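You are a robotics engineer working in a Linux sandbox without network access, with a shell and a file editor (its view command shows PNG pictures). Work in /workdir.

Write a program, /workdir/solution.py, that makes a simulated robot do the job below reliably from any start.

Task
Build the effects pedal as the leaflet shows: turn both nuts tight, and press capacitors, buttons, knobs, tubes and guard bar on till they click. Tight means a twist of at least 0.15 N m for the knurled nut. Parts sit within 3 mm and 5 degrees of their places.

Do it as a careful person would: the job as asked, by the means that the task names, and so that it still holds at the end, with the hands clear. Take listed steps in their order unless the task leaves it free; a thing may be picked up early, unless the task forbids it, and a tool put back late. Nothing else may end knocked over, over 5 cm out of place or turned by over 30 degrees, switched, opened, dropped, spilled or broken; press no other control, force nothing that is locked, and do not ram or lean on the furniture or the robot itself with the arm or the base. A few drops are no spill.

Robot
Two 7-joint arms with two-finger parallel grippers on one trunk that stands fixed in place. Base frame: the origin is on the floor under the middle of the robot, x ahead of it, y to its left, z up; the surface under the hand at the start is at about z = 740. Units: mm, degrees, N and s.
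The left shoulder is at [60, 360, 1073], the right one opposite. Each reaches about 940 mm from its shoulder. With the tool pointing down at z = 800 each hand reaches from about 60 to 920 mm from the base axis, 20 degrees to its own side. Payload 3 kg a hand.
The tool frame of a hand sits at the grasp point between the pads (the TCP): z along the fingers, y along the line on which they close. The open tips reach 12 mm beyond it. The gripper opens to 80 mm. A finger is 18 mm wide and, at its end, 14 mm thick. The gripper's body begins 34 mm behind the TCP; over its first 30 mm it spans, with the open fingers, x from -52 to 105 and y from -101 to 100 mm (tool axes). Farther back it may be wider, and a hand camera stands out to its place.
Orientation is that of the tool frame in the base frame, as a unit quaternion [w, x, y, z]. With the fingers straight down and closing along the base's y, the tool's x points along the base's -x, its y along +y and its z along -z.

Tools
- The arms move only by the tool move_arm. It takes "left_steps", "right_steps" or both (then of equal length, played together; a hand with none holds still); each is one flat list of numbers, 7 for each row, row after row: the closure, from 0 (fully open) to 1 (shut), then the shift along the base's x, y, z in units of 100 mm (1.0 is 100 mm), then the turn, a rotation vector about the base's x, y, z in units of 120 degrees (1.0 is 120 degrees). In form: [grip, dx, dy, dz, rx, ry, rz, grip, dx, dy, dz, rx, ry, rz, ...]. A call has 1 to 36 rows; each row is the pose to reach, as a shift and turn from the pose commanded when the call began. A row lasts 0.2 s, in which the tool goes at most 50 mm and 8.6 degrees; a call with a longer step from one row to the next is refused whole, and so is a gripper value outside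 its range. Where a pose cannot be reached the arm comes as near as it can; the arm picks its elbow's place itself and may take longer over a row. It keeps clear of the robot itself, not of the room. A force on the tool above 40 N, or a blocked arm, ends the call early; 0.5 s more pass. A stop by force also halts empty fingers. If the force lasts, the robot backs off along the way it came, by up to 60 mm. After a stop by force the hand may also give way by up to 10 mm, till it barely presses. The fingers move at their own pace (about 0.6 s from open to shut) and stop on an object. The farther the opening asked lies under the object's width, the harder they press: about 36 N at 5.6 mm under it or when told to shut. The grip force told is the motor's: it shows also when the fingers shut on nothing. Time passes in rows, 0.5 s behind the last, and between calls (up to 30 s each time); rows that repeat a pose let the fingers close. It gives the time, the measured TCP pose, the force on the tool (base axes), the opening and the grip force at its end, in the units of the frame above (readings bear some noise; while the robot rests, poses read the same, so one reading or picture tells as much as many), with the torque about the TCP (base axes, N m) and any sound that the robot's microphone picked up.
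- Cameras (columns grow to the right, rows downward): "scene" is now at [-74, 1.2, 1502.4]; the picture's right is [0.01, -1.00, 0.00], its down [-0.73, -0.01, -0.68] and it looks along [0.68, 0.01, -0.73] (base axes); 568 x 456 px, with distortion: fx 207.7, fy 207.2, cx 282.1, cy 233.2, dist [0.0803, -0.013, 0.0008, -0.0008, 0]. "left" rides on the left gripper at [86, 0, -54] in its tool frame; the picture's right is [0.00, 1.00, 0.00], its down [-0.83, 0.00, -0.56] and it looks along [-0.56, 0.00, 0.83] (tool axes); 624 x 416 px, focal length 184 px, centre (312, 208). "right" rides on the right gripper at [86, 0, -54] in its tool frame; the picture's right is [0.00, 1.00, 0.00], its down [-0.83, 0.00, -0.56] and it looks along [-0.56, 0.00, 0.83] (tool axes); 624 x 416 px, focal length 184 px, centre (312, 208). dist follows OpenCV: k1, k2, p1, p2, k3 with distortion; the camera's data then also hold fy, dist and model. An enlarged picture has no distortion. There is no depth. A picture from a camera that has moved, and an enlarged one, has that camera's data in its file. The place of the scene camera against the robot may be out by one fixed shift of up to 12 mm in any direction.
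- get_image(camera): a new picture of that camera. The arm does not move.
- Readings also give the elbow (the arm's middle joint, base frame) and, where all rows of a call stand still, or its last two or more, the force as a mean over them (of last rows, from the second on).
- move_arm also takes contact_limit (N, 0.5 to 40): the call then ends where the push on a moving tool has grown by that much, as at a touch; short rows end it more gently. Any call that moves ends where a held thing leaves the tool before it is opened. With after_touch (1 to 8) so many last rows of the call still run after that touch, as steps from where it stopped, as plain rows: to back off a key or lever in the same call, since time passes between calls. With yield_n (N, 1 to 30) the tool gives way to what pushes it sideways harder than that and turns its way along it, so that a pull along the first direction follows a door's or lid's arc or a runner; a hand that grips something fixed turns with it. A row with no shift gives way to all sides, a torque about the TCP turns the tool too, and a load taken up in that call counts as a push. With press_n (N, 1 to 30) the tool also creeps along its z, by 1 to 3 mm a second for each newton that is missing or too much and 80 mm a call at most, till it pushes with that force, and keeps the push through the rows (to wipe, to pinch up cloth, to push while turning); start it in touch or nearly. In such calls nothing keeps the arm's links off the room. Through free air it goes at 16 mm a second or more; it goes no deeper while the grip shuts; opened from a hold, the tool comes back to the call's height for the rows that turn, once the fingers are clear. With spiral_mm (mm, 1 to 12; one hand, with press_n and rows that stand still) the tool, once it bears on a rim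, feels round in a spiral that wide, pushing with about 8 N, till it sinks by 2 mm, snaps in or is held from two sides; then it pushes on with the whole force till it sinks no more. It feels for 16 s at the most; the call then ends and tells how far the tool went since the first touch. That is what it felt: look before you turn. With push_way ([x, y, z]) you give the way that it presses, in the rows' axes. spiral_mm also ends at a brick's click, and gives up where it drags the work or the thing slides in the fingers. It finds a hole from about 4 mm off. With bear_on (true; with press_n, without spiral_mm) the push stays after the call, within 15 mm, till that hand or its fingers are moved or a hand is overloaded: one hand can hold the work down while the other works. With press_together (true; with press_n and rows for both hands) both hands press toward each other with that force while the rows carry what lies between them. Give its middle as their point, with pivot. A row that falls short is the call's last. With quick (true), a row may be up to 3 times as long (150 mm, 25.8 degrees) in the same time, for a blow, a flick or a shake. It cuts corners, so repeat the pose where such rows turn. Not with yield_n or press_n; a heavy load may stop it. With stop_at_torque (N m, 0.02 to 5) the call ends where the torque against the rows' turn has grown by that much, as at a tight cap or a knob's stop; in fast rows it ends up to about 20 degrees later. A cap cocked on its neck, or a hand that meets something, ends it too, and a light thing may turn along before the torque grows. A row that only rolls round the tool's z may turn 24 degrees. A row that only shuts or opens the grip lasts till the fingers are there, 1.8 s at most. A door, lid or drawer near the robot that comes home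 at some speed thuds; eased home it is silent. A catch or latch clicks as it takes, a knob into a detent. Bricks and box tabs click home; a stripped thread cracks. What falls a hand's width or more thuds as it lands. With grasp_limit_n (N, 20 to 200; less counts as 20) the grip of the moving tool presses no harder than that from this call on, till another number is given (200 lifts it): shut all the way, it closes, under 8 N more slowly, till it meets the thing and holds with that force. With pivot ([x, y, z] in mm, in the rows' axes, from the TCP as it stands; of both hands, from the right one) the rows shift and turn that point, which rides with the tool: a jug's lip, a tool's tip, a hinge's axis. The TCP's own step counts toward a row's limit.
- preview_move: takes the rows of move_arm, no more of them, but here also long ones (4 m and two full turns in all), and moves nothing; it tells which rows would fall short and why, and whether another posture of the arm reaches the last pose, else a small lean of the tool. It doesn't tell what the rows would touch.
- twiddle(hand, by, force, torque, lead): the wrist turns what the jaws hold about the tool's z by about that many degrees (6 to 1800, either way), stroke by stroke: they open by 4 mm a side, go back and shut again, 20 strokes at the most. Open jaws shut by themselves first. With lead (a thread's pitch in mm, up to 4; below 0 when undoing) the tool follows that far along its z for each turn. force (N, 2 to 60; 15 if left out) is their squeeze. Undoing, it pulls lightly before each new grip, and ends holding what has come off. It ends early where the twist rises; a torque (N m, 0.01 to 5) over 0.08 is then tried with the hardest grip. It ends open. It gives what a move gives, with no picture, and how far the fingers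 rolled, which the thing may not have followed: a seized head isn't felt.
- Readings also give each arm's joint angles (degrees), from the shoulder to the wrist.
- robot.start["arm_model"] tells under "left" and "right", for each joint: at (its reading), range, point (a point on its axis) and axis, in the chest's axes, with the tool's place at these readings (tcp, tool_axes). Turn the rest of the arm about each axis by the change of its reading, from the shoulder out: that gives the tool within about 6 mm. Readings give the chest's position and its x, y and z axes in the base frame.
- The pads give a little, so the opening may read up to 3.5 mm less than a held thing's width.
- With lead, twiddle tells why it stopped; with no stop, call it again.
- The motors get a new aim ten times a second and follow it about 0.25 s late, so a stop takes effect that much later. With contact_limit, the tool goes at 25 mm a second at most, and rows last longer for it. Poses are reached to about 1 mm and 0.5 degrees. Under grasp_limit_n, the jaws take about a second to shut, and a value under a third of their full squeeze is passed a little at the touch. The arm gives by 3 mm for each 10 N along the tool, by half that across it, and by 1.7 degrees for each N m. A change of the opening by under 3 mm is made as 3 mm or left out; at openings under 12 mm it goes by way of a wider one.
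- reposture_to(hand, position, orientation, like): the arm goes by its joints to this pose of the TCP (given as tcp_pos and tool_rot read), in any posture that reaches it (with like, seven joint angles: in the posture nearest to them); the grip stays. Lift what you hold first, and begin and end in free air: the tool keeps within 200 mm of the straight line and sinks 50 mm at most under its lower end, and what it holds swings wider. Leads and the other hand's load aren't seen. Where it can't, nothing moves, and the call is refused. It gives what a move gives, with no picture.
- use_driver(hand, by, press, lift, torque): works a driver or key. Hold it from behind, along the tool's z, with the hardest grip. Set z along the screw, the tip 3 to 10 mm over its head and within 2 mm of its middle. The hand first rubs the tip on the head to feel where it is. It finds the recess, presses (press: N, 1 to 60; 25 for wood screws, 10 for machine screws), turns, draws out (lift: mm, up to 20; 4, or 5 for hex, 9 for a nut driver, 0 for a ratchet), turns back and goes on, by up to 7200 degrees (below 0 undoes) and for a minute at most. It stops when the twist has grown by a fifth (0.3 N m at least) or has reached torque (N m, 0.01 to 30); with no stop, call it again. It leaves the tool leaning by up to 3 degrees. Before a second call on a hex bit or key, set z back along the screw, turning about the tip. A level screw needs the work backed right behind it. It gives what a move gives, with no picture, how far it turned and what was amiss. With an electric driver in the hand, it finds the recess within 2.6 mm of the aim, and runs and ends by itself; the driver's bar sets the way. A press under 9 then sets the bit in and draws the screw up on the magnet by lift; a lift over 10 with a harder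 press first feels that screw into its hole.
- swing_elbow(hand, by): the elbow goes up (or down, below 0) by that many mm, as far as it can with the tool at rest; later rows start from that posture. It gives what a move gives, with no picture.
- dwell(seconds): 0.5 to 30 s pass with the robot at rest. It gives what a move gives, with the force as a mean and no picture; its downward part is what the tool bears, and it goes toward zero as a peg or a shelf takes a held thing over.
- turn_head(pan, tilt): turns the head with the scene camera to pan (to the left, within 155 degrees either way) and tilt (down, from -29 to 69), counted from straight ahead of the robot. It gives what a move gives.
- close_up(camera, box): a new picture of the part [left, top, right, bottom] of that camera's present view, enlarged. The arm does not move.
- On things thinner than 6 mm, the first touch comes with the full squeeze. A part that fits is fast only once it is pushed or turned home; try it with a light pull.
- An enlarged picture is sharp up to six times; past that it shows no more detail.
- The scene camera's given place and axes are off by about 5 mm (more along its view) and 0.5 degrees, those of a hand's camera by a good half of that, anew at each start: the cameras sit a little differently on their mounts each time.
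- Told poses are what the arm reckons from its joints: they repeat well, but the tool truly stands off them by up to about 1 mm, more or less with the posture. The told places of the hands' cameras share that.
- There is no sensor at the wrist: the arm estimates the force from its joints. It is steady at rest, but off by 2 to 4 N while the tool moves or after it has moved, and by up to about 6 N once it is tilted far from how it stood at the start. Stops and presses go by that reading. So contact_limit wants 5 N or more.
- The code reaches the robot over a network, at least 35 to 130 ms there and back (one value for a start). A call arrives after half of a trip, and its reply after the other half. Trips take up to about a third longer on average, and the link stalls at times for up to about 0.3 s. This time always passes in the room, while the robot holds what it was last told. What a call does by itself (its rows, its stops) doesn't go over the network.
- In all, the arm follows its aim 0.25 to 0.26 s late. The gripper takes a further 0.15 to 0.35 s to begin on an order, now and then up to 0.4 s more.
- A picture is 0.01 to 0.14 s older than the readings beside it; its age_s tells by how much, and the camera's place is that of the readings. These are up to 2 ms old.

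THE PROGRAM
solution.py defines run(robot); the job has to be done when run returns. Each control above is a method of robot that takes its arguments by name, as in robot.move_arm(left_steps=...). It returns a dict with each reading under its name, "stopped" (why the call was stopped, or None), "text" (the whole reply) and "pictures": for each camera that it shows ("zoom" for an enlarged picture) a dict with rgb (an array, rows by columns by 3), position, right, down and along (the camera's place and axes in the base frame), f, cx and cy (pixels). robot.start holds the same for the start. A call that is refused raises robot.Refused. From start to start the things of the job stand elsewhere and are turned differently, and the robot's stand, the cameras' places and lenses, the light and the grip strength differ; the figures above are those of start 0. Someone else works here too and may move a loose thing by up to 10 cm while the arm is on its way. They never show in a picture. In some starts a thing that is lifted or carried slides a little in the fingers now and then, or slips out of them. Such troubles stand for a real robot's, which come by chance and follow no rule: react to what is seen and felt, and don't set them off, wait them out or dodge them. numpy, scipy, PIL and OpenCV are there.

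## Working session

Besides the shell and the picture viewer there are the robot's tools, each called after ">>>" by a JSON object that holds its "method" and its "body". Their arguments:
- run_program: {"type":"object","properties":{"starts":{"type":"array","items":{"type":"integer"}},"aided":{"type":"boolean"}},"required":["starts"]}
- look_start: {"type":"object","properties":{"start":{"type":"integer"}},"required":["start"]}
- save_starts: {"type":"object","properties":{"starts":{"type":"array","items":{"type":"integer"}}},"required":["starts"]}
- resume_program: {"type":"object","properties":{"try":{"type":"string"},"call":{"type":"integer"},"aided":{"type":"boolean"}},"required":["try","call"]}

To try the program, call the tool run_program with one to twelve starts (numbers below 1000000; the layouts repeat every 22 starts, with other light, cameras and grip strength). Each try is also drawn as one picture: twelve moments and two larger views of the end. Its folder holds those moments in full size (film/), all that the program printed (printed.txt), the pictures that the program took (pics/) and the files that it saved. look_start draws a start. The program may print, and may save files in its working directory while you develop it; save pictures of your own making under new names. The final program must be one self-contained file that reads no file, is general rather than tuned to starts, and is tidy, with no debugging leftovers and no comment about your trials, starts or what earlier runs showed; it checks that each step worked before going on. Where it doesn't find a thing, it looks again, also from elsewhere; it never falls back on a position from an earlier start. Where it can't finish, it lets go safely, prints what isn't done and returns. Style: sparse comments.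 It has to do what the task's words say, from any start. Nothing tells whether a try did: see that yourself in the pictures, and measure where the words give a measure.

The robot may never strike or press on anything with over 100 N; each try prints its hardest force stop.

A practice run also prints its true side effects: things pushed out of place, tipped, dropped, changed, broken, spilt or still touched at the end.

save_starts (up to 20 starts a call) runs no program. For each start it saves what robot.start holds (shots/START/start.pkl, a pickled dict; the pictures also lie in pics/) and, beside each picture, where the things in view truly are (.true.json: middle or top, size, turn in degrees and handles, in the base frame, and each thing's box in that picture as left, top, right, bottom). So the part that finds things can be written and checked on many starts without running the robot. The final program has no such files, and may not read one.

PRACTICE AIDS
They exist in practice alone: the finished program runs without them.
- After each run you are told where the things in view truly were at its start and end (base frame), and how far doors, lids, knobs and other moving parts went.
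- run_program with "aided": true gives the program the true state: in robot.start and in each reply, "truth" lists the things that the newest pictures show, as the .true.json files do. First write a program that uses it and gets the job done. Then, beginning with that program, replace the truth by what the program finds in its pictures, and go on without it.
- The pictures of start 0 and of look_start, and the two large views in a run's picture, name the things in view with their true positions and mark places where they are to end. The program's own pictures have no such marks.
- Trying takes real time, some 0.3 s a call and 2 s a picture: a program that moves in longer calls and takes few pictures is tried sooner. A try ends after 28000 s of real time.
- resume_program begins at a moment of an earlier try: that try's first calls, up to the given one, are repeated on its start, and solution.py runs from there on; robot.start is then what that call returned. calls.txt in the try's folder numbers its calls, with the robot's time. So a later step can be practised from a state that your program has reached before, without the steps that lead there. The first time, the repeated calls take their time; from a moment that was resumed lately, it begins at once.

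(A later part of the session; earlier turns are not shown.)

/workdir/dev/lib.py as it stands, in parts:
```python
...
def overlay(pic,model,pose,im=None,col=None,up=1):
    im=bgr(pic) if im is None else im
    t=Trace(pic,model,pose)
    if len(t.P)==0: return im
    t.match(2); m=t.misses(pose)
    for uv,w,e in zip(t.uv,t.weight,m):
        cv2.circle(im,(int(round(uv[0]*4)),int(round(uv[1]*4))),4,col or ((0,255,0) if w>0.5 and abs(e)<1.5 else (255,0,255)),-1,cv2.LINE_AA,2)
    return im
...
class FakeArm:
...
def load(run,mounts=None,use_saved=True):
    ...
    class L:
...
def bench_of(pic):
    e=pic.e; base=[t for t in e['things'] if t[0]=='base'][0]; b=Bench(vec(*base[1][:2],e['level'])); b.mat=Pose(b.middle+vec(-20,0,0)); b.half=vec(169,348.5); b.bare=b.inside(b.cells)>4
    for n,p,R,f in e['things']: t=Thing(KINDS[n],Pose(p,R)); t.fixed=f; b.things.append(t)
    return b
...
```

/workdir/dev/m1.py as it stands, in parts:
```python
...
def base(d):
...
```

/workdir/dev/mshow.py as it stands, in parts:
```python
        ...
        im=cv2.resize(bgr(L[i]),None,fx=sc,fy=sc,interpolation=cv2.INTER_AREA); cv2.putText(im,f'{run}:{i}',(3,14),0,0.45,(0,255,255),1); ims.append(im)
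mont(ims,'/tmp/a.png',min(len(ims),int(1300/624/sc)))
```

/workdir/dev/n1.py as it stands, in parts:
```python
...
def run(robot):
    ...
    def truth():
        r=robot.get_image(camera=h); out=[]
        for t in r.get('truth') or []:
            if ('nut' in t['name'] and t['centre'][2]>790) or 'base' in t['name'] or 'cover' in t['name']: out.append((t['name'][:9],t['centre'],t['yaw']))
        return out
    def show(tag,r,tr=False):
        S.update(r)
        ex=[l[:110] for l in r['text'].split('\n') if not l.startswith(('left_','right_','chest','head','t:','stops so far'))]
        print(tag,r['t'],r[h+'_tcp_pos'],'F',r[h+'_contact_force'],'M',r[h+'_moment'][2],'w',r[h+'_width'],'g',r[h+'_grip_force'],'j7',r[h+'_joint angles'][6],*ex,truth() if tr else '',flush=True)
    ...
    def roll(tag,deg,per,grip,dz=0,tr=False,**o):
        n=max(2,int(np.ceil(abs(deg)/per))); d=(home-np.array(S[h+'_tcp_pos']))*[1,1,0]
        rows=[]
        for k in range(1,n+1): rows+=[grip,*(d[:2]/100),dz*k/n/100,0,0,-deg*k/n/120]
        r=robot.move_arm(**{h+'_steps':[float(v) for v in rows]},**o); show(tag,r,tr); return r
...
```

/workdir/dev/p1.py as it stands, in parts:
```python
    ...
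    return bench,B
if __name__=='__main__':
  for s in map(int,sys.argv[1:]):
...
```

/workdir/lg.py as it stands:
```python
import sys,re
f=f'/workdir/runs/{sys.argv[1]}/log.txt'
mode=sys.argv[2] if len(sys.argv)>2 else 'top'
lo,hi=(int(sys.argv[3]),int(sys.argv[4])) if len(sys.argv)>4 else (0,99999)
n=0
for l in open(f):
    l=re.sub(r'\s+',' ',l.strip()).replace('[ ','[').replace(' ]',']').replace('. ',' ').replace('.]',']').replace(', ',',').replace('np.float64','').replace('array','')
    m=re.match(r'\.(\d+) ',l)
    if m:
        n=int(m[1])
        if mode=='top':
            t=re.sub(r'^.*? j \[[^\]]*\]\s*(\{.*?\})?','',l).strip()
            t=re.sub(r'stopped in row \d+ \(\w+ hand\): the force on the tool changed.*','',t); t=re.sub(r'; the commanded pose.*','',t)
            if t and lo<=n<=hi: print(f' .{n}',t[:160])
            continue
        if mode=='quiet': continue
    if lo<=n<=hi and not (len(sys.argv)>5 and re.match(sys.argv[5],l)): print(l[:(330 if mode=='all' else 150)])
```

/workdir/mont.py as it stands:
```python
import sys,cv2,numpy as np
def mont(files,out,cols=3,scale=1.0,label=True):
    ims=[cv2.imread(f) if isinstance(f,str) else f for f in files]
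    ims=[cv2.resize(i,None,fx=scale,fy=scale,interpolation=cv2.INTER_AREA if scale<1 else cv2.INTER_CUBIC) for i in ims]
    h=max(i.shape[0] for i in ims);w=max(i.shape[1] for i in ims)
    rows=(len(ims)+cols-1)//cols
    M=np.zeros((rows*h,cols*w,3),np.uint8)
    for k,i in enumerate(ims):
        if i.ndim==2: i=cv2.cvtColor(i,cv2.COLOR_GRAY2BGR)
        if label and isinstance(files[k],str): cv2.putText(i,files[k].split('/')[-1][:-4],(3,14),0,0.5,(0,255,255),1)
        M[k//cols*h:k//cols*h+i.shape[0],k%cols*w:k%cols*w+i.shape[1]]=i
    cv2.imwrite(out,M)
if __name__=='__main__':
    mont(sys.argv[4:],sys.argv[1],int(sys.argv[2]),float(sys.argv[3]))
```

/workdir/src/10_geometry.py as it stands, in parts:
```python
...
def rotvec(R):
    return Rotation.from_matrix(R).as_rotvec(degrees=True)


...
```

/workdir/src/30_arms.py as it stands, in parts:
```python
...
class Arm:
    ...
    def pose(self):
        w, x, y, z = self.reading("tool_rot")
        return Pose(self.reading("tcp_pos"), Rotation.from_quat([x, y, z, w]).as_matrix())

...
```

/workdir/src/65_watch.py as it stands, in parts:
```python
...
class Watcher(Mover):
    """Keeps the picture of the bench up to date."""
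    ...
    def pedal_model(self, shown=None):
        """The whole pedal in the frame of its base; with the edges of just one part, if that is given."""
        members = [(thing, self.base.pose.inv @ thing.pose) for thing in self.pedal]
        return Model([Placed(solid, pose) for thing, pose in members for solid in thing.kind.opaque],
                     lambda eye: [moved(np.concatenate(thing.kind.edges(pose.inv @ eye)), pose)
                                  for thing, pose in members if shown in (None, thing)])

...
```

```bash
cd /workdir; head -24 runs/014_start14/printed.txt | sed -E "s/\('pedal cov[^)]*\), //; s/\('pedal bas/(b/; s/'knurled n'/n/" | cut -c1-330; python - <<'E'
import pickle,glob
s=pickle.load(open(glob.glob('/workdir/shots/*/start.pkl')[0],'rb'))
for h in('left','right'): print(h,s['arm_model'][h]['range'],s['arm_model'][h]['axis'][6],s['arm_model'][h]['at'])
E
```

```text
[(n, [569.0, -62.0, 808.0], -142.0), (b', [605.0, -10.0, 783.0], -90.0)]
turn 425.3 [569.5, -61.9, 820.7] F [-3.7, -2.7, -1.9] M 0.12 w 21.6 g 20.6 j7 -127.5 left joints allow a turn about the tool's z of: [100.0, -290.0] stopped in row 3 (left hand): the torque grew by the amount asked; the commanded pose is now the measured one [(n, [569.0, -62.0, 808.0], -157.0), (b', [605.0, -10.0, 783.0], -90.0)
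open 426.8 [569.5, -61.9, 820.7] F [-3.1, -1.2, -2.0] M 0.11 w 33.5 g 0.1 j7 -127.6 left joints allow a turn about the tool's z of: [100.0, -290.0] 
back 428.0 [569.6, -61.6, 821.1] F [-1.0, -0.9, 0.2] M 0.2 w 33.5 g 0.1 j7 -139.4 left joints allow a turn about the tool's z of: [80.0, -300.0] 
shut 429.6 [569.3, -62.0, 820.5] F [-1.9, -1.6, 0.1] M 0.18 w 22.7 g 18.5 j7 -139.4 left joints allow a turn about the tool's z of: [80.0, -300.0] 
turn 432.8 [569.1, -62.3, 819.5] F [-2.0, -3.9, -1.0] M 0.08 w 21.6 g 17.5 j7 -208.9 left hand out of reach, approached as far as the arm can: row 9 (row 9: joint 7 at its end (1 is at the should left joints allow a turn about the tool's z of: [0.0, -330.0] [(n, [570.0, -60.0, 808.0], 97.0), (b', [606.0, -9.0, 783.0], -91.0)]
open 434.3 [570.1, -61.3, 820.5] F [-1.6, -0.5, -1.3] M -0.01 w 33.5 g 0.0 j7 -208.6 left joints allow a turn about the tool's z of: [0.0, -330.0] 
back 435.3 [570.5, -60.8, 820.4] F [-2.9, 0.3, -2.1] M -0.02 w 33.5 g 0.1 j7 -208.8 left hand out of reach, approached as far as the arm can: row 1 (row 1: joint 7 at its end (1 is at the should left joints allow a turn about the tool's z of: [0.0, -320.0] 
shut 436.9 [569.4, -61.8, 820.6] F [-2.2, 0.0, -1.4] M 0.19 w 21.6 g 18.8 j7 -208.6 left joints allow a turn about the tool's z of: [0.0, -330.0] 
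turn 437.7 [569.4, -61.8, 820.6] F [-2.3, 0.2, -1.5] M 0.19 w 21.6 g 18.7 j7 -208.6 left hand out of reach, approached as far as the arm can: row 1 (row 1: joint 7 at its end (1 is at the should left joints allow a turn about the tool's z of: [0.0, -330.0] [(n, [570.0, -60.0, 808.0], 97.0), (b', [607.0, -9.0, 783.0], -90.0)]
open 439.4 [569.3, -61.7, 820.6] F [-2.3, 0.1, -1.5] M 0.14 w 33.5 g 0.1 j7 -208.6 left joints allow a turn about the tool's z of: [0.0, -330.0] 
back 440.2 [569.3, -61.8, 820.6] F [-2.3, 0.1, -1.5] M 0.14 w 33.5 g 0.1 j7 -208.6 left hand out of reach, approached as far as the arm can: row 1 (row 1: joint 7 at its end (1 is at the should left joints allow a turn about the tool's z of: [0.0, -330.0] 
shut 442.0 [569.3, -61.9, 820.6] F [-1.8, -3.8, -2.5] M 0.04 w 21.6 g 18.8 j7 -208.6 left joints allow a turn about the tool's z of: [0.0, -330.0] 
turn 442.8 [569.3, -61.9, 820.6] F [-1.8, -3.7, -2.5] M 0.04 w 21.6 g 18.5 j7 -208.6 left hand out of reach, approached as far as the arm can: row 1 (row 1: joint 7 at its end (1 is at the should left joints allow a turn about the tool's z of: [0.0, -330.0] [(n, [570.0, -60.0, 808.0], 97.0), (b', [606.0, -9.0, 783.0], -90.0)]
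open 444.1 [569.3, -61.6, 820.4] F [-2.5, -0.4, -2.5] M 0.04 w 33.5 g 0.0 j7 -208.6 left joints allow a turn about the tool's z of: [0.0, -330.0] 
back 444.9 [569.3, -61.7, 820.4] F [-2.5, -0.4, -2.5] M 0.03 w 33.5 g 0.0 j7 -208.6 left hand out of reach, approached as far as the arm can: row 1 (row 1: joint 7 at its end (1 is at the should left joints allow a turn about the tool's z of: [0.0, -330.0] 
shut 446.7 [569.8, -61.8, 820.3] F [-2.0, -1.5, -1.7] M -0.08 w 21.6 g 19.3 j7 -208.7 left joints allow a turn about the tool's z of: [0.0, -330.0] 
turn 447.5 [569.8, -61.8, 820.3] F [-1.9, -1.5, -1.7] M -0.08 w 21.6 g 19.5 j7 -208.7 left hand out of reach, approached as far as the arm can: row 1 (row 1: joint 7 at its end (1 is at the should left joints allow a turn about the tool's z of: [0.0, -330.0] [(n, [570.0, -61.0, 808.0], 97.0), (b', [607.0, -9.0, 783.0], -90.0)]
open 448.8 [569.8, -61.8, 820.3] F [-2.3, -1.2, -1.7] M -0.07 w 33.5 g 0.0 j7 -208.7 left joints allow a turn about the tool's z of: [0.0, -330.0] 
back 449.6 [569.8, -61.8, 820.3] F [-2.3, -1.3, -1.7] M -0.07 w 33.5 g 0.0 j7 -208.7 left hand out of reach, approached as far as the arm can: row 1 (row 1: joint 7 at its end (1 is at the should left joints allow a turn about the tool's z of: [0.0, -330.0] 
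shut 451.4 [569.8, -61.2, 820.1] F [-1.9, -1.1, -1.4] M 0.03 w 21.6 g 18.9 j7 -208.7 left joints allow a turn about the tool's z of: [0.0, -330.0] 
turn 452.2 [569.8, -61.2, 820.1] F [-2.1, -1.3, -1.3] M 0.03 w 21.6 g 18.6 j7 -208.7 left hand out of reach, approached as far as the arm can: row 1 (row 1: joint 7 at its end (1 is at the should left joints allow a turn about the tool's z of: [0.0, -330.0] [(n, [570.0, -61.0, 808.0], 97.0), (b', [607.0, -9.0, 783.0], -90.0)]
open 453.8 [568.9, -62.0, 820.3] F [-2.4, -1.9, -1.4] M 0.1 w 33.5 g 0.0 j7 -208.6 left joints allow a turn about the tool's z of: [0.0, -330.0] 
back 454.6 [568.9, -62.0, 820.3] F [-2.4, -2.0, -1.5] M 0.11 w 33.5 g 0.0 j7 -208.6 left hand out of reach, approached as far as the arm can: row 1 (row 1: joint 7 at its end (1 is at the should left joints allow a turn about the tool's z of: [0.0, -330.0] 
left [[-164.0, 164.0], [-99.0, 99.0], [-164.0, 164.0], [6.0, 174.0], [-164.0, 164.0], [-33.0, 179.0], [-209.0, 119.0]] [0.0, -0.0001, 1.0] [16.29, -11.28, 6.32, 136.1, 1.5, 55.12, 21.65]
right [[-164.0, 164.0], [-99.0, 99.0], [-164.0, 164.0], [6.0, 174.0], [-164.0, 164.0], [-33.0, 179.0], [-209.0, 119.0]] [0.0, 0.0021, -1.0] [-0.07, -4.47, 0.15, 130.94, 0.17, 53.53, 0.15]
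```

```bash
cd /workdir; python - <<'E'
s=open('dev/n1.py').read()
a=s.index("    j0=j()")
s=s[:a]+'''    for k in range(12):
        roll('open',0,1,OP)
        roll('back',j()-95,23,OP)
        roll('shut',0,1,1,grasp_limit_n=20)
        r=roll('turn',280,12,1,-0.78,tr=True,grasp_limit_n=20)
        if k>=6: break
    for k in range(3):
        roll('open',0,1,OP); roll('back',j()-95,23,OP); roll('shut',0,1,1,grasp_limit_n=200)
        rows=[1,0,0,0,0,0,0]*4
        show('press',robot.move_arm(**{h+'_steps':rows},press_n=20,push_way=[0,0,-1]),True)
        while j()>-180:
            r=roll('slow',10,2.5,1,tr=True,press_n=20,push_way=[0,0,-1])
            if 'crack' in r['text']: return
'''
s=s.replace("('left_','right_','chest','head','t:','stops so far')","('left','right','chest','head','t:','stops so far')").replace("out.append((t['name'][:9],t['centre'],t['yaw']))","out+=[t['name'][6:9],*t['centre'],t['yaw']]").replace(" or 'cover' in t['name']","")
open('dev/n1.py','w').write(s)
E
cp dev/n1.py solution.py
```

```text
(no output)
```

>>> {"method": "resume_program", "body": {"try": "012_start14", "call": 253, "aided": true}}

```text
start 14: the program crashed; ended at 612 s after 160 calls; force stops 1, the hardest at 40 N; side effects: fuzz cover is still touched; picture: runs/015_start14/film.png
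truly, at the start (base frame, mm): circuit board middle [500.0, 235.0, 778.0], turned -90.0 degrees; transformer middle [426.0, 60.0, 761.0], turned 135.0 degrees; pedal cover middle [640.0, 235.0, 772.0], turned -90.0 degrees; blue capacitor middle [557.0, 128.0, 756.0], turned 40.0 degrees; blue capacitor middle [639.0, -190.0, 756.0], turned 91.0 degrees; knurled nut middle [457.0, 120.0, 754.0], turned -40.0 degrees; knurled nut middle [704.0, -94.0, 754.0], turned 100.0 degrees; foot button middle [428.0, -43.0, 756.0], turned 3.0 degrees; foot button middle [703.0, -8.0, 756.0], turned -161.0 degrees; cream knob middle [731.0, -226.0, 757.0], turned 178.0 degrees; yellow knob middle [416.0, -233.0, 757.0], turned -129.0 degrees; teal knob middle [732.0, 129.0, 757.0], turned -60.0 degrees; amplifier tube middle [591.0, -241.0, 759.0], turned 3.0 degrees; amplifier tube middle [498.0, -247.0, 759.0], turned 88.0 degrees; guard bar middle [690.0, -240.0, 783.0], turned -90.0 degrees; pedal base middle [605.0, -10.0, 783.0], turned -90.0 degrees
truly, at the end (base frame, mm): circuit board middle [635.0, -12.0, 787.0], turned -92.0 degrees; pedal cover middle [609.0, -11.0, 778.0], turned -92.0 degrees; blue capacitor middle [651.0, 41.0, 779.0], turned 48.0 degrees; knurled nut middle [570.0, -61.0, 802.0], turned 115.0 degrees; knurled nut middle [705.0, -93.0, 754.0], turned 100.0 degrees; foot button middle [429.0, -42.0, 756.0], turned 3.0 degrees; foot button middle [704.0, -7.0, 756.0], turned -161.0 degrees; cream knob middle [732.0, -225.0, 757.0], turned 178.0 degrees; yellow knob middle [417.0, -232.0, 757.0], turned -129.0 degrees; teal knob middle [733.0, 130.0, 757.0], turned -60.0 degrees; amplifier tube middle [592.0, -241.0, 759.0], turned 3.0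 degrees; amplifier tube middle [499.0, -246.0, 759.0], turned 88.0 degrees; guard bar middle [691.0, -239.0, 783.0], turned -90.0 degrees; pedal base middle [608.0, -10.0, 783.0], turned -92.0 degrees; pedal kit board middle [586.0, -9.0, 749.0], turned -90.0 degrees; leaflet middle [904.0, -20.0, 873.0], turned -95.0 degrees
bas', 607.0, -11.0, 783.0, -92.0]
slow 595.5 [570.4, -60.9, 809.3] F [-10.5, -13.5, 20.7] M 0.15 w 23.0 g 39.5 j7 -102.5 ['d n', 569.0, -61.0, 802.0, 117.0, 'bas', 607.0, -10.0, 783.0, -92.0]
slow 597.0 [571.5, -60.7, 809.0] F [-6.1, -14.3, 20.9] M 0.12 w 22.3 g 38.9 j7 -111.5 ['d n', 569.0, -61.0, 802.0, 117.0, 'bas', 607.0, -10.0, 783.0, -92.0]
slow 598.8 [569.8, -61.4, 809.3] F [-3.0, -11.9, 21.2] M 0.54 w 21.6 g 39.0 j7 -119.4 ['d n', 569.0, -61.0, 802.0, 117.0, 'bas', 607.0, -10.0, 783.0, -92.0]
slow 600.3 [567.9, -61.0, 809.0] F [-10.1, -10.3, 19.5] M 0.46 w 22.3 g 38.7 j7 -128.2 ['d n', 570.0, -61.0, 802.0, 117.0, 'bas', 607.0, -10.0, 783.0, -92.0]
slow 601.8 [568.1, -60.7, 809.0] F [-14.4, -6.6, 20.3] M 0.23 w 23.0 g 39.2 j7 -137.4 ['d n', 570.0, -61.0, 802.0, 117.0, 'bas', 608.0, -10.0, 783.0, -92.0]
slow 603.3 [569.3, -60.9, 809.0] F [-12.6, -3.9, 19.0] M 0.13 w 22.7 g 39.5 j7 -146.7 ['d n', 570.0, -61.0, 802.0, 117.0, 'bas', 608.0, -10.0, 783.0, -92.0]
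slow 604.8 [569.6, -61.1, 809.0] F [-11.9, -1.7, 19.6] M 0.1 w 21.6 g 38.5 j7 -156.2 ['d n', 570.0, -61.0, 802.0, 117.0, 'bas', 608.0, -10.0, 783.0, -92.0]
slow 606.3 [569.8, -61.3, 809.0] F [-13.0, -0.6, 21.4] M 0.63 w 22.0 g 39.2 j7 -164.3 ['d n', 570.0, -61.0, 802.0, 116.0, 'bas', 608.0, -10.0, 783.0, -92.0]
slow 607.8 [569.7, -61.1, 809.0] F [-10.8, -1.1, 19.3] M 0.53 w 22.7 g 39.2 j7 -173.5 ['d n', 570.0, -61.0, 802.0, 115.0, 'bas', 608.0, -10.0, 783.0, -92.0]
slow 609.4 [569.7, -61.4, 808.9] F [-9.8, 0.2, 18.6] M 0.3 w 23.0 g 38.7 j7 -182.9 ['d n', 570.0, -61.0, 802.0, 115.0, 'bas', 608.0, -10.0, 783.0, -92.0]
open 611.5 [571.7, -60.8, 809.0] F [-6.3, 2.0, 17.8] M -0.03 w 34.2 g 0.9 j7 -183.7 
Traceback (most recent call last):
  File "solution.py", line 30, in run
    roll('open',0,1,OP); roll('back',j()-95,23,OP); roll('shut',0,1,1,grasp_limit_n=200)
                         ~~~~^^^^^^^^^^^^^^^^^^^^^
  File "solution.py", line 19, in roll
    r=robot.move_arm(**{h+'_steps':[float(v) for v in rows]},**o); show(tag,r,tr); return r
Refused: row 1 steps farther than a row can; nothing moved
```

```bash
cd /workdir; cat runs/015_start14/printed.txt | grep -v -E "^(open|shut)" | sed -E "s/'d n', //; s/'bas', /| /; s/\.0,/,/g" | cut -c1-200 | head -64
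```

```text
[569, -62, 808, -142, | 605, -10, 783, -90.0]
back 428.2 [569.1, -61.8, 820.2] F [-1.4, -0.8, 1.4] M -0.01 w 34.2 g 0.1 j7 73.2 
turn 435.2 [568.9, -61.5, 819.3] F [-6.1, 1.3, -0.2] M 0.01 w 23.0 g 18.7 j7 -177.0 [570, -62, 807, -63, | 606, -10, 783, -90.0]
back 440.2 [570.1, -60.9, 820.0] F [0.8, -3.3, -0.8] M -0.03 w 33.8 g 0.0 j7 67.1 
turn 447.1 [569.5, -62.3, 819.1] F [-3.1, -2.2, -0.7] M 0.01 w 22.7 g 17.6 j7 -183.7 [570, -62, 806, 15, | 606, -10, 783, -90.0]
back 451.6 [570, -61.2, 818.8] F [-1.9, -1.2, -1.7] M 0.19 w 33.5 g 0.1 j7 65.1 
turn 459.6 [568.9, -62.2, 817.7] F [-2.3, -3.7, -2.1] M 0.11 w 21.6 g 18.7 j7 -184.9 [569, -62, 806, 93, | 605, -10, 783, -90.0]
back 464.8 [569.2, -62.3, 817.9] F [-1.2, -2.3, -1.1] M 0.01 w 33.5 g 0.0 j7 64.9 
turn 472.8 [570.1, -61.7, 817.0] F [-2.8, -2.2, -2.1] M 0.03 w 21.6 g 18.2 j7 -184.8 [571, -62, 805, -178, | 606, -10, 783, -89.0]
back 478.3 [569.7, -61.8, 817.2] F [-0.7, -0.4, -1.4] M 0.17 w 33.5 g 0.2 j7 65.2 
turn 485.3 [569.7, -61.7, 816.9] F [-1.7, -1.8, 2.5] M 0.11 w 21.6 g 18.8 j7 -185.1 [570, -62, 804, -88, | 606, -10, 783, -90.0]
back 489.8 [569.5, -62.1, 816.3] F [-1.3, 0.7, -1.6] M 0.06 w 33.5 g 0.1 j7 65.0 
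turn 497.0 [569, -61.9, 815.8] F [-0.4, -2.9, -1.2] M 0.02 w 21.6 g 18.4 j7 -185.3 [569, -61, 803, 1, | 605, -9, 783, -90.0]
back 501.5 [569.4, -62.2, 815.9] F [-4.4, -2.2, -0.3] M 0.08 w 33.5 g 0.0 j7 65.0 
turn 508.8 [568.9, -61.6, 814.7] F [-6.9, -0.5, -0.9] M 0.17 w 21.6 g 18.2 j7 -185.2 [569, -61, 803, 92, | 605, -9, 783, -90.0]
back 513.6 [569.4, -62.3, 814.9] F [-2.7, -2.1, -0.4] M -0.04 w 33.5 g 0.1 j7 64.7 
press 516.4 [569.4, -61.1, 813.8] F [-10.1, 3.9, 20.7] M 0.04 w 21.2 g 39.5 j7 64.3 [569, -61, 803, 102, | 605, -9, 783, -90.0]
slow 517.9 [569.6, -61.3, 813.7] F [-10.8, 5.8, 20.4] M 0.16 w 21.2 g 38.9 j7 55.2 [569, -61, 803, 92, | 605, -10, 783, -90.0]
slow 519.4 [569.7, -61.6, 813.6] F [-11.6, 8.7, 20.6] M 0.01 w 21.2 g 39.4 j7 46.7 [569, -62, 803, 82, | 605, -10, 783, -90.0]
slow 520.9 [569.6, -62.1, 813.5] F [-10.5, 9.5, 21.0] M 0.21 w 21.2 g 38.7 j7 37.8 [569, -62, 802, 72, | 606, -10, 783, -90.0]
slow 522.4 [569.7, -62.3, 813.5] F [-8.9, 4.2, 19.8] M -0.03 w 21.2 g 39.0 j7 29.0 [570, -62, 802, 62, | 606, -10, 783, -90.0]
slow 523.9 [569.7, -62.6, 813.4] F [-8.6, 5.9, 20.1] M 0.06 w 21.2 g 38.7 j7 20.5 [570, -62, 802, 52, | 606, -10, 783, -90.0]
slow 525.5 [569.9, -62.5, 813.3] F [-7.6, 3.7, 20.0] M 0.18 w 21.2 g 39.5 j7 11.6 [570, -62, 802, 42, | 606, -10, 783, -90.0]
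slow 527.0 [569.9, -62.7, 813.3] F [-6.2, 2.2, 19.1] M 0.07 w 21.2 g 39.1 j7 2.7 [570, -62, 802, 32, | 606, -10, 783, -90.0]
slow 528.5 [569.8, -62.8, 813.2] F [-5.9, 1.3, 19.5] M 0.15 w 21.2 g 39.0 j7 -6.2 [570, -62, 802, 22, | 606, -10, 783, -90.0]
slow 530.0 [569.7, -62.9, 813.2] F [-4.6, -0.9, 22.4] M -0.07 w 21.2 g 38.7 j7 -14.9 [570, -62, 802, 12, | 606, -10, 783, -90.0]
slow 531.5 [569.6, -62.9, 813.2] F [-1.1, -8.5, 19.0] M 0.1 w 21.2 g 38.7 j7 -23.8 [570, -62, 802, 2, | 606, -10, 783, -90.0]
slow 533.0 [569.4, -62.9, 813.2] F [-1.1, -9.9, 20.5] M -0.07 w 21.2 g 38.8 j7 -32.9 [570, -62, 802, -8, | 606, -10, 783, -90.0]
slow 534.5 [569.4, -62.8, 813.3] F [0.3, -13, 18.9] M 0.13 w 21.2 g 39.1 j7 -41.8 [570, -62, 802, -18, | 606, -10, 783, -90.0]
slow 536.0 [569.3, -62.7, 813.3] F [-1, -11.8, 20.4] M 0.11 w 21.2 g 39.0 j7 -50.7 [570, -62, 802, -28, | 606, -10, 783, -90.0]
slow 537.6 [569.1, -62.5, 813.2] F [-1.3, -14.2, 19.2] M 0.03 w 21.2 g 39.3 j7 -59.3 [570, -61, 802, -38, | 606, -9, 783, -90.0]
slow 539.2 [569, -62.3, 813.2] F [-4, -13.4, 20.6] M 0.02 w 21.2 g 39.1 j7 -68.2 [570, -61, 802, -48, | 606, -9, 783, -90.0]
slow 540.7 [568.8, -61.8, 813.1] F [-5.8, -13.5, 19.9] M -0.11 w 21.2 g 38.5 j7 -77.1 [570, -61, 802, -59, | 606, -9, 783, -90.0]
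slow 542.2 [568.8, -61.6, 813.1] F [-8.4, -14.9, 19.4] M 0.0 w 21.2 g 39.4 j7 -86.1 [570, -61, 802, -69, | 606, -9, 783, -90.0]
slow 543.8 [568.8, -61.4, 813.1] F [-6.2, -14.1, 18.3] M 0.08 w 21.2 g 38.8 j7 -94.6 [570, -61, 802, -79, | 606, -9, 783, -90.0]
slow 545.4 [568.7, -61.3, 813.2] F [-9.3, -11.1, 21.2] M 0.06 w 21.2 g 39.1 j7 -103.4 [570, -61, 802, -88, | 606, -9, 783, -90.0]
slow 546.9 [568.8, -61.2, 813.2] F [-12.5, -9.6, 21.1] M -0.12 w 21.2 g 38.1 j7 -112.3 [570, -61, 802, -98, | 606, -9, 783, -90.0]
slow 548.4 [569, -61, 813.2] F [-12, -8.8, 19.4] M 0.13 w 21.2 g 39.0 j7 -121.2 [570, -61, 802, -108, | 606, -9, 783, -90.0]
slow 549.9 [569.1, -60.9, 813.1] F [-14, -4.8, 21.3] M -0.05 w 21.2 g 39.4 j7 -130.2 [570, -61, 802, -119, | 606, -9, 783, -90.0]
slow 551.4 [569.5, -60.8, 812.9] F [-14.2, -5.8, 20.4] M -0.03 w 21.2 g 39.0 j7 -139.0 [570, -61, 802, -128, | 606, -9, 783, -90.0]
slow 552.9 [569.7, -60.8, 812.9] F [-15.1, -1.4, 20.8] M 0.1 w 21.2 g 38.8 j7 -147.5 [570, -61, 802, -137, | 606, -9, 783, -90.0]
slow 554.5 [570, -60.9, 812.9] F [-15.5, 0.1, 20.4] M 0.22 w 21.2 g 38.9 j7 -156.3 [571, -61, 802, -146, | 607, -9, 783, -90.0]
slow 556.1 [570.6, -61.3, 813.0] F [-14.4, 1.1, 20.5] M 0.48 w 21.6 g 38.6 j7 -164.9 [571, -61, 802, -154, | 607, -9, 783, -90.0]
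slow 557.6 [571.2, -62.2, 813.0] F [-8.9, -1.3, 19.1] M 0.37 w 22.3 g 39.0 j7 -173.7 [571, -61, 802, -157, | 607, -9, 783, -90.0]
slow 559.1 [570.9, -62.1, 813.0] F [-5.9, -4.1, 20.6] M 0.23 w 22.7 g 38.9 j7 -183.0 [571, -61, 802, -157, | 607, -9, 783, -90.0]
back 563.5 [570.2, -62.4, 809.1] F [-3.4, -2.6, -1.6] M 0.02 w 33.8 g 0.0 j7 65.4 
press 566.5 [568.9, -61.7, 809.0] F [-11.7, 3.9, 19.4] M 0.21 w 22.7 g 39.2 j7 65.0 [571, -61, 802, -158, | 607, -9, 783, -90.0]
slow 568.0 [569.1, -61.5, 808.9] F [-13.4, 5.9, 20.4] M 0.18 w 22.7 g 39.3 j7 56.4 [571, -61, 802, -167, | 607, -9, 783, -90.0]
slow 569.6 [569.1, -61.4, 808.9] F [-13.8, 5.6, 19.9] M 0.51 w 22.7 g 38.9 j7 47.8 [571, -61, 802, -177, | 607, -9, 783, -90.0]
slow 571.1 [569.3, -61.1, 808.8] F [-15.9, 8.6, 21.2] M 0.29 w 22.7 g 38.9 j7 38.9 [571, -61, 802, 173, | 607, -9, 783, -90.0]
slow 572.6 [569.8, -61, 808.8] F [-16.9, 11.6, 23.0] M 0.35 w 22.7 g 39.2 j7 30.0 [571, -61, 802, 164, | 607, -9, 783, -90.0]
slow 574.1 [570.8, -61.3, 809.0] F [-11.1, 8.8, 18.4] M 0.19 w 23.0 g 39.1 j7 21.3 [571, -61, 802, 159, | 607, -9, 783, -90.0]
slow 575.6 [572.1, -61.8, 809.1] F [-5.6, 8.5, 21.1] M 0.03 w 23.0 g 39.4 j7 12.3 [571, -61, 802, 159, | 607, -9, 783, -90.0]
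slow 577.1 [571.5, -61.9, 809.1] F [-0.9, 8, 18.7] M 0.1 w 22.0 g 38.9 j7 3.7 [571, -61, 802, 159, | 607, -9, 783, -90.0]
slow 578.6 [571.5, -62.4, 809.1] F [4.1, 5, 21.6] M 0.36 w 21.6 g 39.0 j7 -4.6 [571, -61, 802, 157, | 608, -10, 783, -91.0]
slow 580.2 [570.7, -62.6, 809.1] F [6.4, 3.7, 22.0] M 0.47 w 21.6 g 39.3 j7 -13.0 [571, -62, 802, 148, | 608, -10, 783, -91.0]
slow 581.7 [569.4, -62.7, 809.2] F [10.1, 0, 18.2] M 0.38 w 21.6 g 38.8 j7 -21.3 [570, -62, 802, 139, | 607, -11, 784, -91.0]
slow 583.2 [569.2, -62.7, 809.1] F [8.6, 0, 18.7] M 0.35 w 21.6 g 39.0 j7 -30.2 [570, -62, 802, 129, | 607, -11, 784, -92.0]
slow 584.7 [569.2, -61.8, 809.1] F [6.9, -1.5, 21.5] M 0.54 w 22.3 g 39.0 j7 -39.4 [570, -62, 802, 125, | 607, -11, 783, -92.0]
slow 586.2 [568.8, -61.8, 809.2] F [10, -3.4, 18.7] M 0.34 w 23.0 g 39.0 j7 -48.6 [569, -62, 802, 124, | 607, -11, 783, -92.0]
slow 587.7 [568.5, -63.8, 809.0] F [7.5, -4.5, 20.3] M 0.18 w 23.0 g 38.9 j7 -57.5 [569, -62, 802, 123, | 607, -11, 783, -92.0]
slow 589.2 [567.3, -64.6, 809.1] F [2.7, -11.3, 19.1] M 0.17 w 22.3 g 39.0 j7 -66.5 [569, -62, 802, 123, | 607, -11, 783, -92.0]
slow 590.8 [566.8, -64.4, 809.2] F [-2.7, -17.7, 20.6] M 0.59 w 21.6 g 39.1 j7 -74.8 [569, -62, 802, 123, | 607, -11, 783, -92.0]
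slow 592.3 [567.2, -63.5, 809.3] F [-9.1, -17.4, 20.3] M 0.33 w 22.0 g 39.4 j7 -84.2 [569, -61, 802, 117, | 607, -11, 783, -92.0]
```

```bash
cd /workdir; awk '$2>505 && $2<517' runs/015_start14/calls.txt; python - <<'E'
s=open('dev/n1.py').read()
a=s.index("    for k in range(12):")
s=s[:a]+'''    def tw(**o):
        r=robot.twiddle(hand=h,lead=1,**o); show(str(o),r,True); return r
    roll('open',0,1,OP); roll('back',j()-0,23,OP,grasp_limit_n=200)
    for k in range(3):
        if 'stopped' in tw(by=360)['text']: break
    for t in (0.05,0.1,0.15,0.15,0.2,0.25,0.3,0.3,0.3,0.4,0.5,0.6,0.8,1.0):
        tw(by=120,torque=t)
'''
open('dev/n2.py','w').write(s)
E
cp dev/n2.py solution.py
```

```text
288 508.8 s move_arm
289 508.9 s get_image
290 510.3 s move_arm
291 513.6 s move_arm
292 515.0 s move_arm
293 516.4 s move_arm
294 516.5 s get_image
```

>>> {"method": "resume_program", "body": {"try": "015_start14", "call": 289, "aided": true}}

```text
start 14: the program ran to its end; ended at 795 s after 33 calls; force stops 0; side effects: none; picture: runs/016_start14/film.png
truly, at the start (base frame, mm): circuit board middle [500.0, 235.0, 778.0], turned -90.0 degrees; transformer middle [426.0, 60.0, 761.0], turned 135.0 degrees; pedal cover middle [640.0, 235.0, 772.0], turned -90.0 degrees; blue capacitor middle [557.0, 128.0, 756.0], turned 40.0 degrees; blue capacitor middle [639.0, -190.0, 756.0], turned 91.0 degrees; knurled nut middle [457.0, 120.0, 754.0], turned -40.0 degrees; knurled nut middle [704.0, -94.0, 754.0], turned 100.0 degrees; foot button middle [428.0, -43.0, 756.0], turned 3.0 degrees; foot button middle [703.0, -8.0, 756.0], turned -161.0 degrees; cream knob middle [731.0, -226.0, 757.0], turned 178.0 degrees; yellow knob middle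 [416.0, -233.0, 757.0], turned -129.0 degrees; teal knob middle [732.0, 129.0, 757.0], turned -60.0 degrees; amplifier tube middle [591.0, -241.0, 759.0], turned 3.0 degrees; amplifier tube middle [498.0, -247.0, 759.0], turned 88.0 degrees; guard bar middle [690.0, -240.0, 783.0], turned -90.0 degrees; pedal base middle [605.0, -10.0, 783.0], turned -90.0 degrees
truly, at the end (base frame, mm): circuit board middle [629.0, -8.0, 787.0], turned -93.0 degrees; pedal cover middle [603.0, -8.0, 778.0], turned -92.0 degrees; blue capacitor middle [646.0, 44.0, 779.0], turned 48.0 degrees; knurled nut middle [565.0, -58.0, 802.0], turned -160.0 degrees; knurled nut middle [704.0, -94.0, 754.0], turned 100.0 degrees; foot button middle [428.0, -43.0, 756.0], turned 3.0 degrees; foot button middle [703.0, -8.0, 756.0], turned -161.0 degrees; cream knob middle [731.0, -226.0, 757.0], turned 178.0 degrees; yellow knob middle [416.0, -233.0, 757.0], turned -129.0 degrees; teal knob middle [732.0, 129.0, 757.0], turned -60.0 degrees; amplifier tube middle [592.0, -241.0, 759.0], turned 3.0 degrees; amplifier tube middle [498.0, -247.0, 759.0], turned 88.0 degrees; guard bar middle [690.0, -240.0, 783.0], turned -90.0 degrees; pedal base middle [603.0, -7.0, 783.0], turned -93.0 degrees; pedal kit board middle [585.0, -10.0, 749.0], turned -90.0 degrees; leaflet middle [904.0, -20.0, 873.0], turned -95.0 degrees
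-90.0]
{'by': 120, 'torque': 0.15} 604.8 [568.4, -61.9, 815.3] F [-1.6, -1.1, -0.8] M 0.0 w 34.6 g 0.1 j7 35.5 fingers rolled: 2.0 strokes: 2 stopped: the twist at the wrist rose to the torque asked for ['d n', 568.0, -62.0, 802.0, -157.0, 'bas', 605.0, -10.0, 783.0, -90.0]
{'by': 120, 'torque': 0.2} 621.9 [568.2, -61.4, 815.8] F [-3.2, 0.4, -1.4] M 0.1 w 34.6 g 0.1 j7 -43.2 fingers rolled: 91.0 strokes: 3 stopped: the twist at the wrist rose to the torque asked for ['d n', 568.0, -62.0, 802.0, -157.0, 'bas', 605.0, -10.0, 783.0, -90.0]
{'by': 120, 'torque': 0.25} 631.6 [567.9, -61.7, 816.3] F [-2.5, -0.1, 0.3] M 0.05 w 34.6 g 0.0 j7 -149.6 fingers rolled: 120.0 strokes: 2 ['d n', 568.0, -62.0, 802.0, -157.0, 'bas', 605.0, -10.0, 783.0, -90.0]
{'by': 120, 'torque': 0.3} 648.9 [568.2, -61.4, 816.6] F [-2.2, -1.0, -1.4] M -0.14 w 35.6 g 0.1 j7 -149.7 fingers rolled: 120.0 strokes: 2 ['d n', 568.0, -61.0, 802.0, -158.0, 'bas', 605.0, -10.0, 783.0, -91.0]
{'by': 120, 'torque': 0.3} 666.7 [567.7, -61.2, 817.1] F [-1.3, -2.2, -2.4] M -0.03 w 35.6 g 0.1 j7 -149.7 fingers rolled: 120.0 strokes: 2 ['d n', 567.0, -60.0, 802.0, -158.0, 'bas', 604.0, -9.0, 783.0, -91.0]
{'by': 120, 'torque': 0.3} 690.1 [568.4, -61.0, 817.2] F [-3.9, -1.1, -0.3] M -0.02 w 35.6 g 0.1 j7 -149.4 fingers rolled: 120.0 strokes: 3 ['d n', 567.0, -61.0, 802.0, -158.0, 'bas', 604.0, -10.0, 783.0, -91.0]
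{'by': 120, 'torque': 0.4} 706.3 [564.4, -59.9, 817.6] F [1.0, -0.1, -2.5] M -0.01 w 35.6 g 0.0 j7 -149.1 fingers rolled: 120.0 strokes: 2 ['d n', 567.0, -61.0, 802.0, -158.0, 'bas', 604.0, -9.0, 783.0, -91.0]
{'by': 120, 'torque': 0.5} 735.4 [565.6, -60.9, 817.0] F [-1.8, -0.5, 0.1] M -0.09 w 35.3 g 0.0 j7 -123.7 fingers rolled: 82.0 strokes: 3 stopped: the twist at the wrist rose to the torque asked for ['d n', 566.0, -61.0, 802.0, -158.0, 'bas', 603.0, -10.0, 783.0, -91.0]
{'by': 120, 'torque': 0.6} 751.0 [564.4, -58.0, 817.5] F [-2.2, -1.5, -1.9] M -0.05 w 34.9 g 0.0 j7 -178.2 fingers rolled: 120.0 strokes: 2 ['d n', 566.0, -60.0, 802.0, -159.0, 'bas', 603.0, -9.0, 783.0, -92.0]
{'by': 120, 'torque': 0.8} 772.8 [565.1, -58.2, 817.6] F [-2.8, 0.4, -2.1] M 0.12 w 35.6 g 0.0 j7 -178.3 fingers rolled: 120.0 strokes: 2 ['d n', 565.0, -59.0, 802.0, -160.0, 'bas', 603.0, -8.0, 783.0, -92.0]
{'by': 120, 'torque': 1.0} 795.3 [565.8, -58.3, 817.7] F [-1.7, -0.9, 0.5] M -0.03 w 35.6 g 0.1 j7 -178.6 fingers rolled: 120.0 strokes: 2 ['d n', 565.0, -58.0, 802.0, -160.0, 'bas', 603.0, -7.0, 783.0, -93.0]
```

```bash
cd /workdir; head -8 runs/016_start14/printed.txt | cut -c1-260
```

```text
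['d n', 569.0, -61.0, 803.0, 92.0, 'bas', 605.0, -9.0, 783.0, -90.0]
open 510.4 [569.8, -61.7, 814.6] F [-3.7, -1.3, -3.4] M -0.02 w 33.5 g 0.0 j7 -184.8 
back 512.9 [568.5, -62.0, 815.2] F [-3.2, -0.9, 0.2] M 0.05 w 33.5 g 0.0 j7 -20.0 
{'by': 360} 555.6 [568.1, -61.7, 814.8] F [-1.1, -0.6, -0.7] M 0.11 w 34.2 g 0.2 j7 37.9 fingers rolled: 297.0 strokes: 6 stopped: it turns too hard, or the strokes slip, at about 0.52 N m ['d n', 569.0, -62.0, 802.0, -157.0, 'bas', 605.0, -10.0, 783.0, -90.0]
{'by': 120, 'torque': 0.05} 568.0 [568.2, -61.7, 814.9] F [-3.8, 0.2, -0.5] M 0.15 w 34.6 g 0.2 j7 37.6 fingers rolled: 0.0 strokes: 2 stopped: the twist at the wrist rose to the torque asked for ['d n', 569.0, -62.0, 802.0, -157.0, 'bas', 605.0, -10.0, 783.0,
{'by': 120, 'torque': 0.1} 580.2 [568.4, -61.8, 815.0] F [-2.3, -0.9, 0.0] M 0.14 w 34.6 g 0.1 j7 37.1 fingers rolled: 1.0 strokes: 2 stopped: the twist at the wrist rose to the torque asked for ['d n', 568.0, -62.0, 802.0, -157.0, 'bas', 605.0, -10.0, 783.0, 
{'by': 120, 'torque': 0.15} 592.7 [568.5, -61.8, 815.2] F [-2.5, -2.6, -1.2] M -0.15 w 34.6 g 0.0 j7 36.0 fingers rolled: 2.0 strokes: 2 stopped: the twist at the wrist rose to the torque asked for ['d n', 568.0, -62.0, 802.0, -157.0, 'bas', 605.0, -10.0, 783.
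{'by': 120, 'torque': 0.15} 604.8 [568.4, -61.9, 815.3] F [-1.6, -1.1, -0.8] M 0.0 w 34.6 g 0.1 j7 35.5 fingers rolled: 2.0 strokes: 2 stopped: the twist at the wrist rose to the torque asked for ['d n', 568.0, -62.0, 802.0, -157.0, 'bas', 605.0, -10.0, 783.0,
```

```bash
cd /workdir; for s in 0 5 9; do echo "=== $s"; python lg.py 012_start$s top 0 9999 '^(stock|see|marks|load|lower|pressed|pick|nut above|handover)' | awk '/GAVE UP nut/{f=1} f' | grep -v "^pedal.*] 0\.[678]" | tail -42 | cut -c1-150; done
```

```text
=== 0
PLAN teal knob [829.7 -319.1 749.7] None t 1598.5
CARRY teal knob None to None
TROUBLE there is no way to take the teal knob
PLAN teal knob [829.6 -318.9 749.8] None t 1601.3
CARRY teal knob None to None
TROUBLE there is no way to take the teal knob
PLAN teal knob [830 -318.9 749.8] None t 1604.0
CARRY teal knob None to None
TROUBLE there is no way to take the teal knob
GAVE UP teal knob
PLAN tube [484.7 -103.2 759.8] ('left',1.3,(30.6)) t 1609.1
member circuit board 0.46 1.62 [0.3 -0.3 -0 0 0 0.1]
 .936 heard: snap
member tube 0.67 1.0 [0.1 -0.1 0.6 1.2 -0.5 -0]
DONE tube TRUE d [-0.3 -1.2 1.3] tilt 0 yaw -18.0 t 1677.4
PLAN tube [704.6 -274.5 759.6] None t 1681.4
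CARRY tube ('right',2.9,(30.6),23) to [540 35.1 759.6]
TROUBLE the tube has moved
PLAN tube [704.4 -274.7 759.5] None t 1687.5
CARRY tube ('right',3.1,(30.6),22) to [540 35.1 759.6]
TROUBLE the tube is not where it was seen
tight route -1.87 3.74
PLAN tube [704.8 -274.8 759.6] None t 1715.5
CARRY tube ('right',2.8,(30.6),23) to [540 35.1 759.6]
PLAN tube [540.3 36 759.5] ('right',1.0,(30.6)) t 1748.5
pedal [463] 0.58 0.98 [-0 0.5 0.2 0.1 -0.1 -0.4] z 0.05
pedal [463,466] 0.51 1.75 [-0.2 -0.2 -0.5 -0 0 -0.6] z -0.44
member circuit board 0.3 1.97 [0.1 -0 0 0 0 -0.1]
 .1019 heard: snap
pedal [467] 0.38 0.92 [1.6 3.4 0.4 -0 0.1 -2.3] z 0.0
DONE tube TRUE d [0.6 0.6 1.5] tilt 0 yaw -175.0 t 1808.0
PLAN guard bar [740.2 -289.4 752.5] ('right',0.8,22) t 1815.2
pedal [470] 0.37 0.78 [0.1 -0.4 0.4 -0 0 3.1] z -0.02
TROUBLE the pedal is not where it was
pedal [472] 0.38 1.0 [-0 -1.7 0.6 -0 0 3.5] z 0.11
pedal [473] 0.49 1.0 [-0.5 0.3 0.4 -0.1 0.1 -1.3] z -0.03
PLAN guard bar [740.4 -289.8 752.4] ('right',0.8,22) t 1868.3
pedal [484] 0.33 0.74 [3.7 -4.6 0 0 -0 1.5] z -0.02
TROUBLE the pedal is not where it was
pedal [486] 0.32 1.0 [1.3 0.1 0.1 0 -0 -0.5] z 0.03
pedal [487] 0.36 1.0 [-0.9 -0.5 0 0 -0 -1.8] z -0.01
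pedal [488] 0.36 1.0 [0.6 1.9 0 0 -0 -0.2] z -0.01
=== 5
GAVE UP nut
PLAN button [525.3 -79.6 756.9] None t 1562.7
CARRY button ('right',5.8,33.0,44) to [574.2 -19.6 764.3]
TROUBLE the button has moved
PLAN button [835.4 -64.7 756.8] ('right',3.4,33.0) t 1572.7
pedal [399,402] 0.59 1.73 [0.1 -1.2 -0.4 -0 0 -0] z -0.04
member base 0.5 1.4 [-0.2 -0.1 0 0 -0 0]
 .870 heard: snap
pedal [403] 0.49 1.0 [-0.2 -1 0 0 -0 0.3] z -0.04
member button 0.53 1.0 [-0.4 -0.2 1 -0 0.2 -0.1]
DONE button TRUE d [0.3 1.5 -2.8] tilt 0 yaw 0.0 t 1603.1
PLAN button [525.2 -80.1 757.5] ('right',0.0,33.0) t 1610.6
pedal [407] 0.44 0.63 [-0.6 -0.6 0.1 -0 -0 0.2] z 0.1
pedal [407,410] 0.26 1.58 [-0.1 1.5 -0.1 0 -0 0.7] z -0.0
TROUBLE the pedal is not where it was
tight route -0.86 -0.77
pedal [412] 0.23 1.0 [-7.3 9.4 -0.1 -0 -0 4.3] z -0.02
pedal [413] 0.3 1.0 [-4.1 -4.4 -0.1 0 -0 4.8] z -0.01
pedal [414] 0.34 1.0 [-4.6 -16.7 -0.1 0 -0 8] z 0.05
=== 9
pedal [226] 0.5 0.88 [0.9 0.2 -0.6 0 -0 -0.1] z 0.14
pedal [226,229] 0.57 1.73 [-0 0.3 -0.2 -0 -0.1 0.2] z -0.04
member circuit board 0.35 1.91 [0.4 0.4 -0 -0 0 -0]
 .607 heard: snap
member teal knob 0.97 1.0 [-0.1 0.1 -0.2 -0.5 -0.1 0]
DONE teal knob TRUE d [-0.7 0.1 -1.1] tilt 0 yaw -35.0 t 1281.4
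PLAN tube [275.3 -296.3 757.7] None t 1284.4
CARRY tube ('right',5.6,(30.6),36) to [324.9 70.3 760.1]
PLAN tube [325.2 70.4 759.9] ('right',0.4,(30.6)) t 1323.7
member circuit board 0.35 1.98 [-0.1 -0.1 0 0 -0 -0]
 .673 heard: snap
member tube 0.6 1.0 [0 0.1 0.2 0.1 0.7 -0.1]
DONE tube TRUE d [-0.5 1.3 1.3] tilt 0 yaw -173.0 t 1389.2
PLAN tube [547.1 -77.6 759.9] None t 1391.4
CARRY tube ('right',5.7,(43.89046080129517),2) to [324.9 70.3 760.1]
PLAN tube [331.8 68.5 760.2] ('left',0.6,(30.6)) t 1433.6
pedal [250] 0.52 0.96 [-0.4 2.7 -0.1 -0 -0 -0.2] z 0.23
tight route -1.29 10.66
pedal [250,253] 0.34 1.73 [0.6 2.4 -0.2 -0 -0 -0.4] z 0.01
TROUBLE the pedal is not where it was
pedal [255] 0.44 1.0 [1.3 2.6 -0.5 -0 -0 0] z -0.23
PLAN tube [533.6 135.1 760.1] ('left',0.6,(30.6)) t 1521.2
TROUBLE the tube is not where it was seen
pedal [266] 0.46 1.0 [0.6 -1.8 0.2 0 0 -1.7] z -0.04
PLAN tube [533.6 134.3 760.1] ('left',1.4,(30.6)) t 1549.7
TROUBLE the tube has moved
PLAN tube [536.5 123.7 760.1] ('right',2.7,(30.6)) t 1562.0
TROUBLE the tube has moved
PLAN tube [533.6 136.3 760] ('left',1.4,(30.6)) t 1576.5
TROUBLE the tube is not where it was seen
pedal [281] 0.36 1.0 [-0.6 -18.3 0 -0 -0 -0.2] z -0.04
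pedal [282] 0.5 1.0 [3.3 0.3 0.1 -0 -0 -0.8] z 0.02
PLAN tube [535.8 123 760] None t 1610.7
CARRY tube ('left',1.8,(30.6),12) to None
TROUBLE the nut is not where it was seen
pedal [293] 0.26 1.0 [2.4 7 -0 0 0 -2.4] z 0.01
pedal [294] 0.37 1.0 [2.9 -0.5 -0 -0 -0 -3.5] z -0.0
pedal [295] 0.42 1.0 [6.3 -3.8 -0 0 -0 -3.8] z 0.01
TROUBLE the tube is not where it was seen
pedal [305] 0.18 0.98 [17.6 -1 -0 0 0 12.3] z -0.0
pedal [306] 0.35 1.0 [15.6 46.6 0 -0 0 39.9] z 0.01
pedal [307] 0.29 1.0 [52 15.4 -0 -0 -0 23.5] z -0.0
```

```bash
cd /workdir; cat dev/mshow.py; cat > dev/pshow.py <<'E'
from lib import *
def pedal_of(p):
    w=Watcher.__new__(Watcher); b=bench_of(p); w.bench=b; base=b.of(BASE)[0]; w.base=base
    mem=[t for t in b.things if t.fixed and t.kind not in (BASE,STAND,LEAFLET)]
    w.seats=[types.SimpleNamespace(thing=t) for t in mem]
    return w
if __name__=='__main__':
  ims=[]
  for a in sys.argv[2:]:
    r,ids=a.split(':'); L=load(r)
    for i in ids.split(','):
        p=L[int(i)]; w=pedal_of(p)
        if p.load: p.blinds.append((p.tool@p.load[1],p.load[0].solids))
        print(a,i,[(t.kind.name[:6],(w.base.pose.inv@t.pose).p.round(1),rotvec((w.base.pose.inv@t.pose).R).round(1)) for t in w.pedal if t.kind in (BOARD,COVER)])
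        im=overlay(p,w.pedal_model(),w.base.pose); cv2.putText(im,f'{r}:{i}',(4,16),0,0.55,(0,255,255),2); s=float(sys.argv[1]); ims.append(cv2.resize(im,None,fx=s,fy=s,interpolation=cv2.INTER_AREA))
  n=2 if len(ims)<5 else 3
  while len(ims)%n: ims.append(0*ims[0])
  cv2.imwrite('/tmp/a.png',np.vstack([np.hstack(ims[k:k+n]) for k in range(0,len(ims),n)]))
E
cd dev; python pshow.py 1 012/0:463,470 012/5:407,410
```

```text
from lib import *
sc=float(sys.argv[1]); ims=[]
for a in sys.argv[2:]:
    run,ids=a.split(':'); L=load('/workdir/runs/'+run.replace('/','_start'),use_saved=True)
    for i in map(int,ids.split(',')):
        im=cv2.resize(bgr(L[i]),None,fx=sc,fy=sc,interpolation=cv2.INTER_AREA); cv2.putText(im,f'{run}:{i}',(3,14),0,0.45,(0,255,255),1); ims.append(im)
mont(ims,'/tmp/a.png',min(len(ims),int(1300/624/sc)))
012/0:463,470 463 [('circui', array([26. ,  0.8, 18.4]), array([-0. ,  0.3,  0.7])), ('cover', array([0.5, 0.2, 6.3]), array([0.1, 0.1, 0.4]))]
012/0:463,470 470 [('circui', array([24.7,  0.9, 18.6]), array([-0. ,  0.3,  0.7])), ('cover', array([0.5, 0.2, 6.4]), array([0.1, 0.1, 0.4]))]
012/5:407,410 407 [('circui', array([25.4,  0. , 18.9]), array([ 0. ,  0.7, -0.1])), ('cover', array([ 0.6, -0.1,  6.4]), array([-0. , -0.2,  0.2]))]
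012/5:407,410 410 [('circui', array([24.8, -0. , 19.3]), array([ 0. ,  0.7, -0.1])), ('cover', array([ 0.6, -0.1,  6.5]), array([-0. , -0.2,  0.2]))]
```

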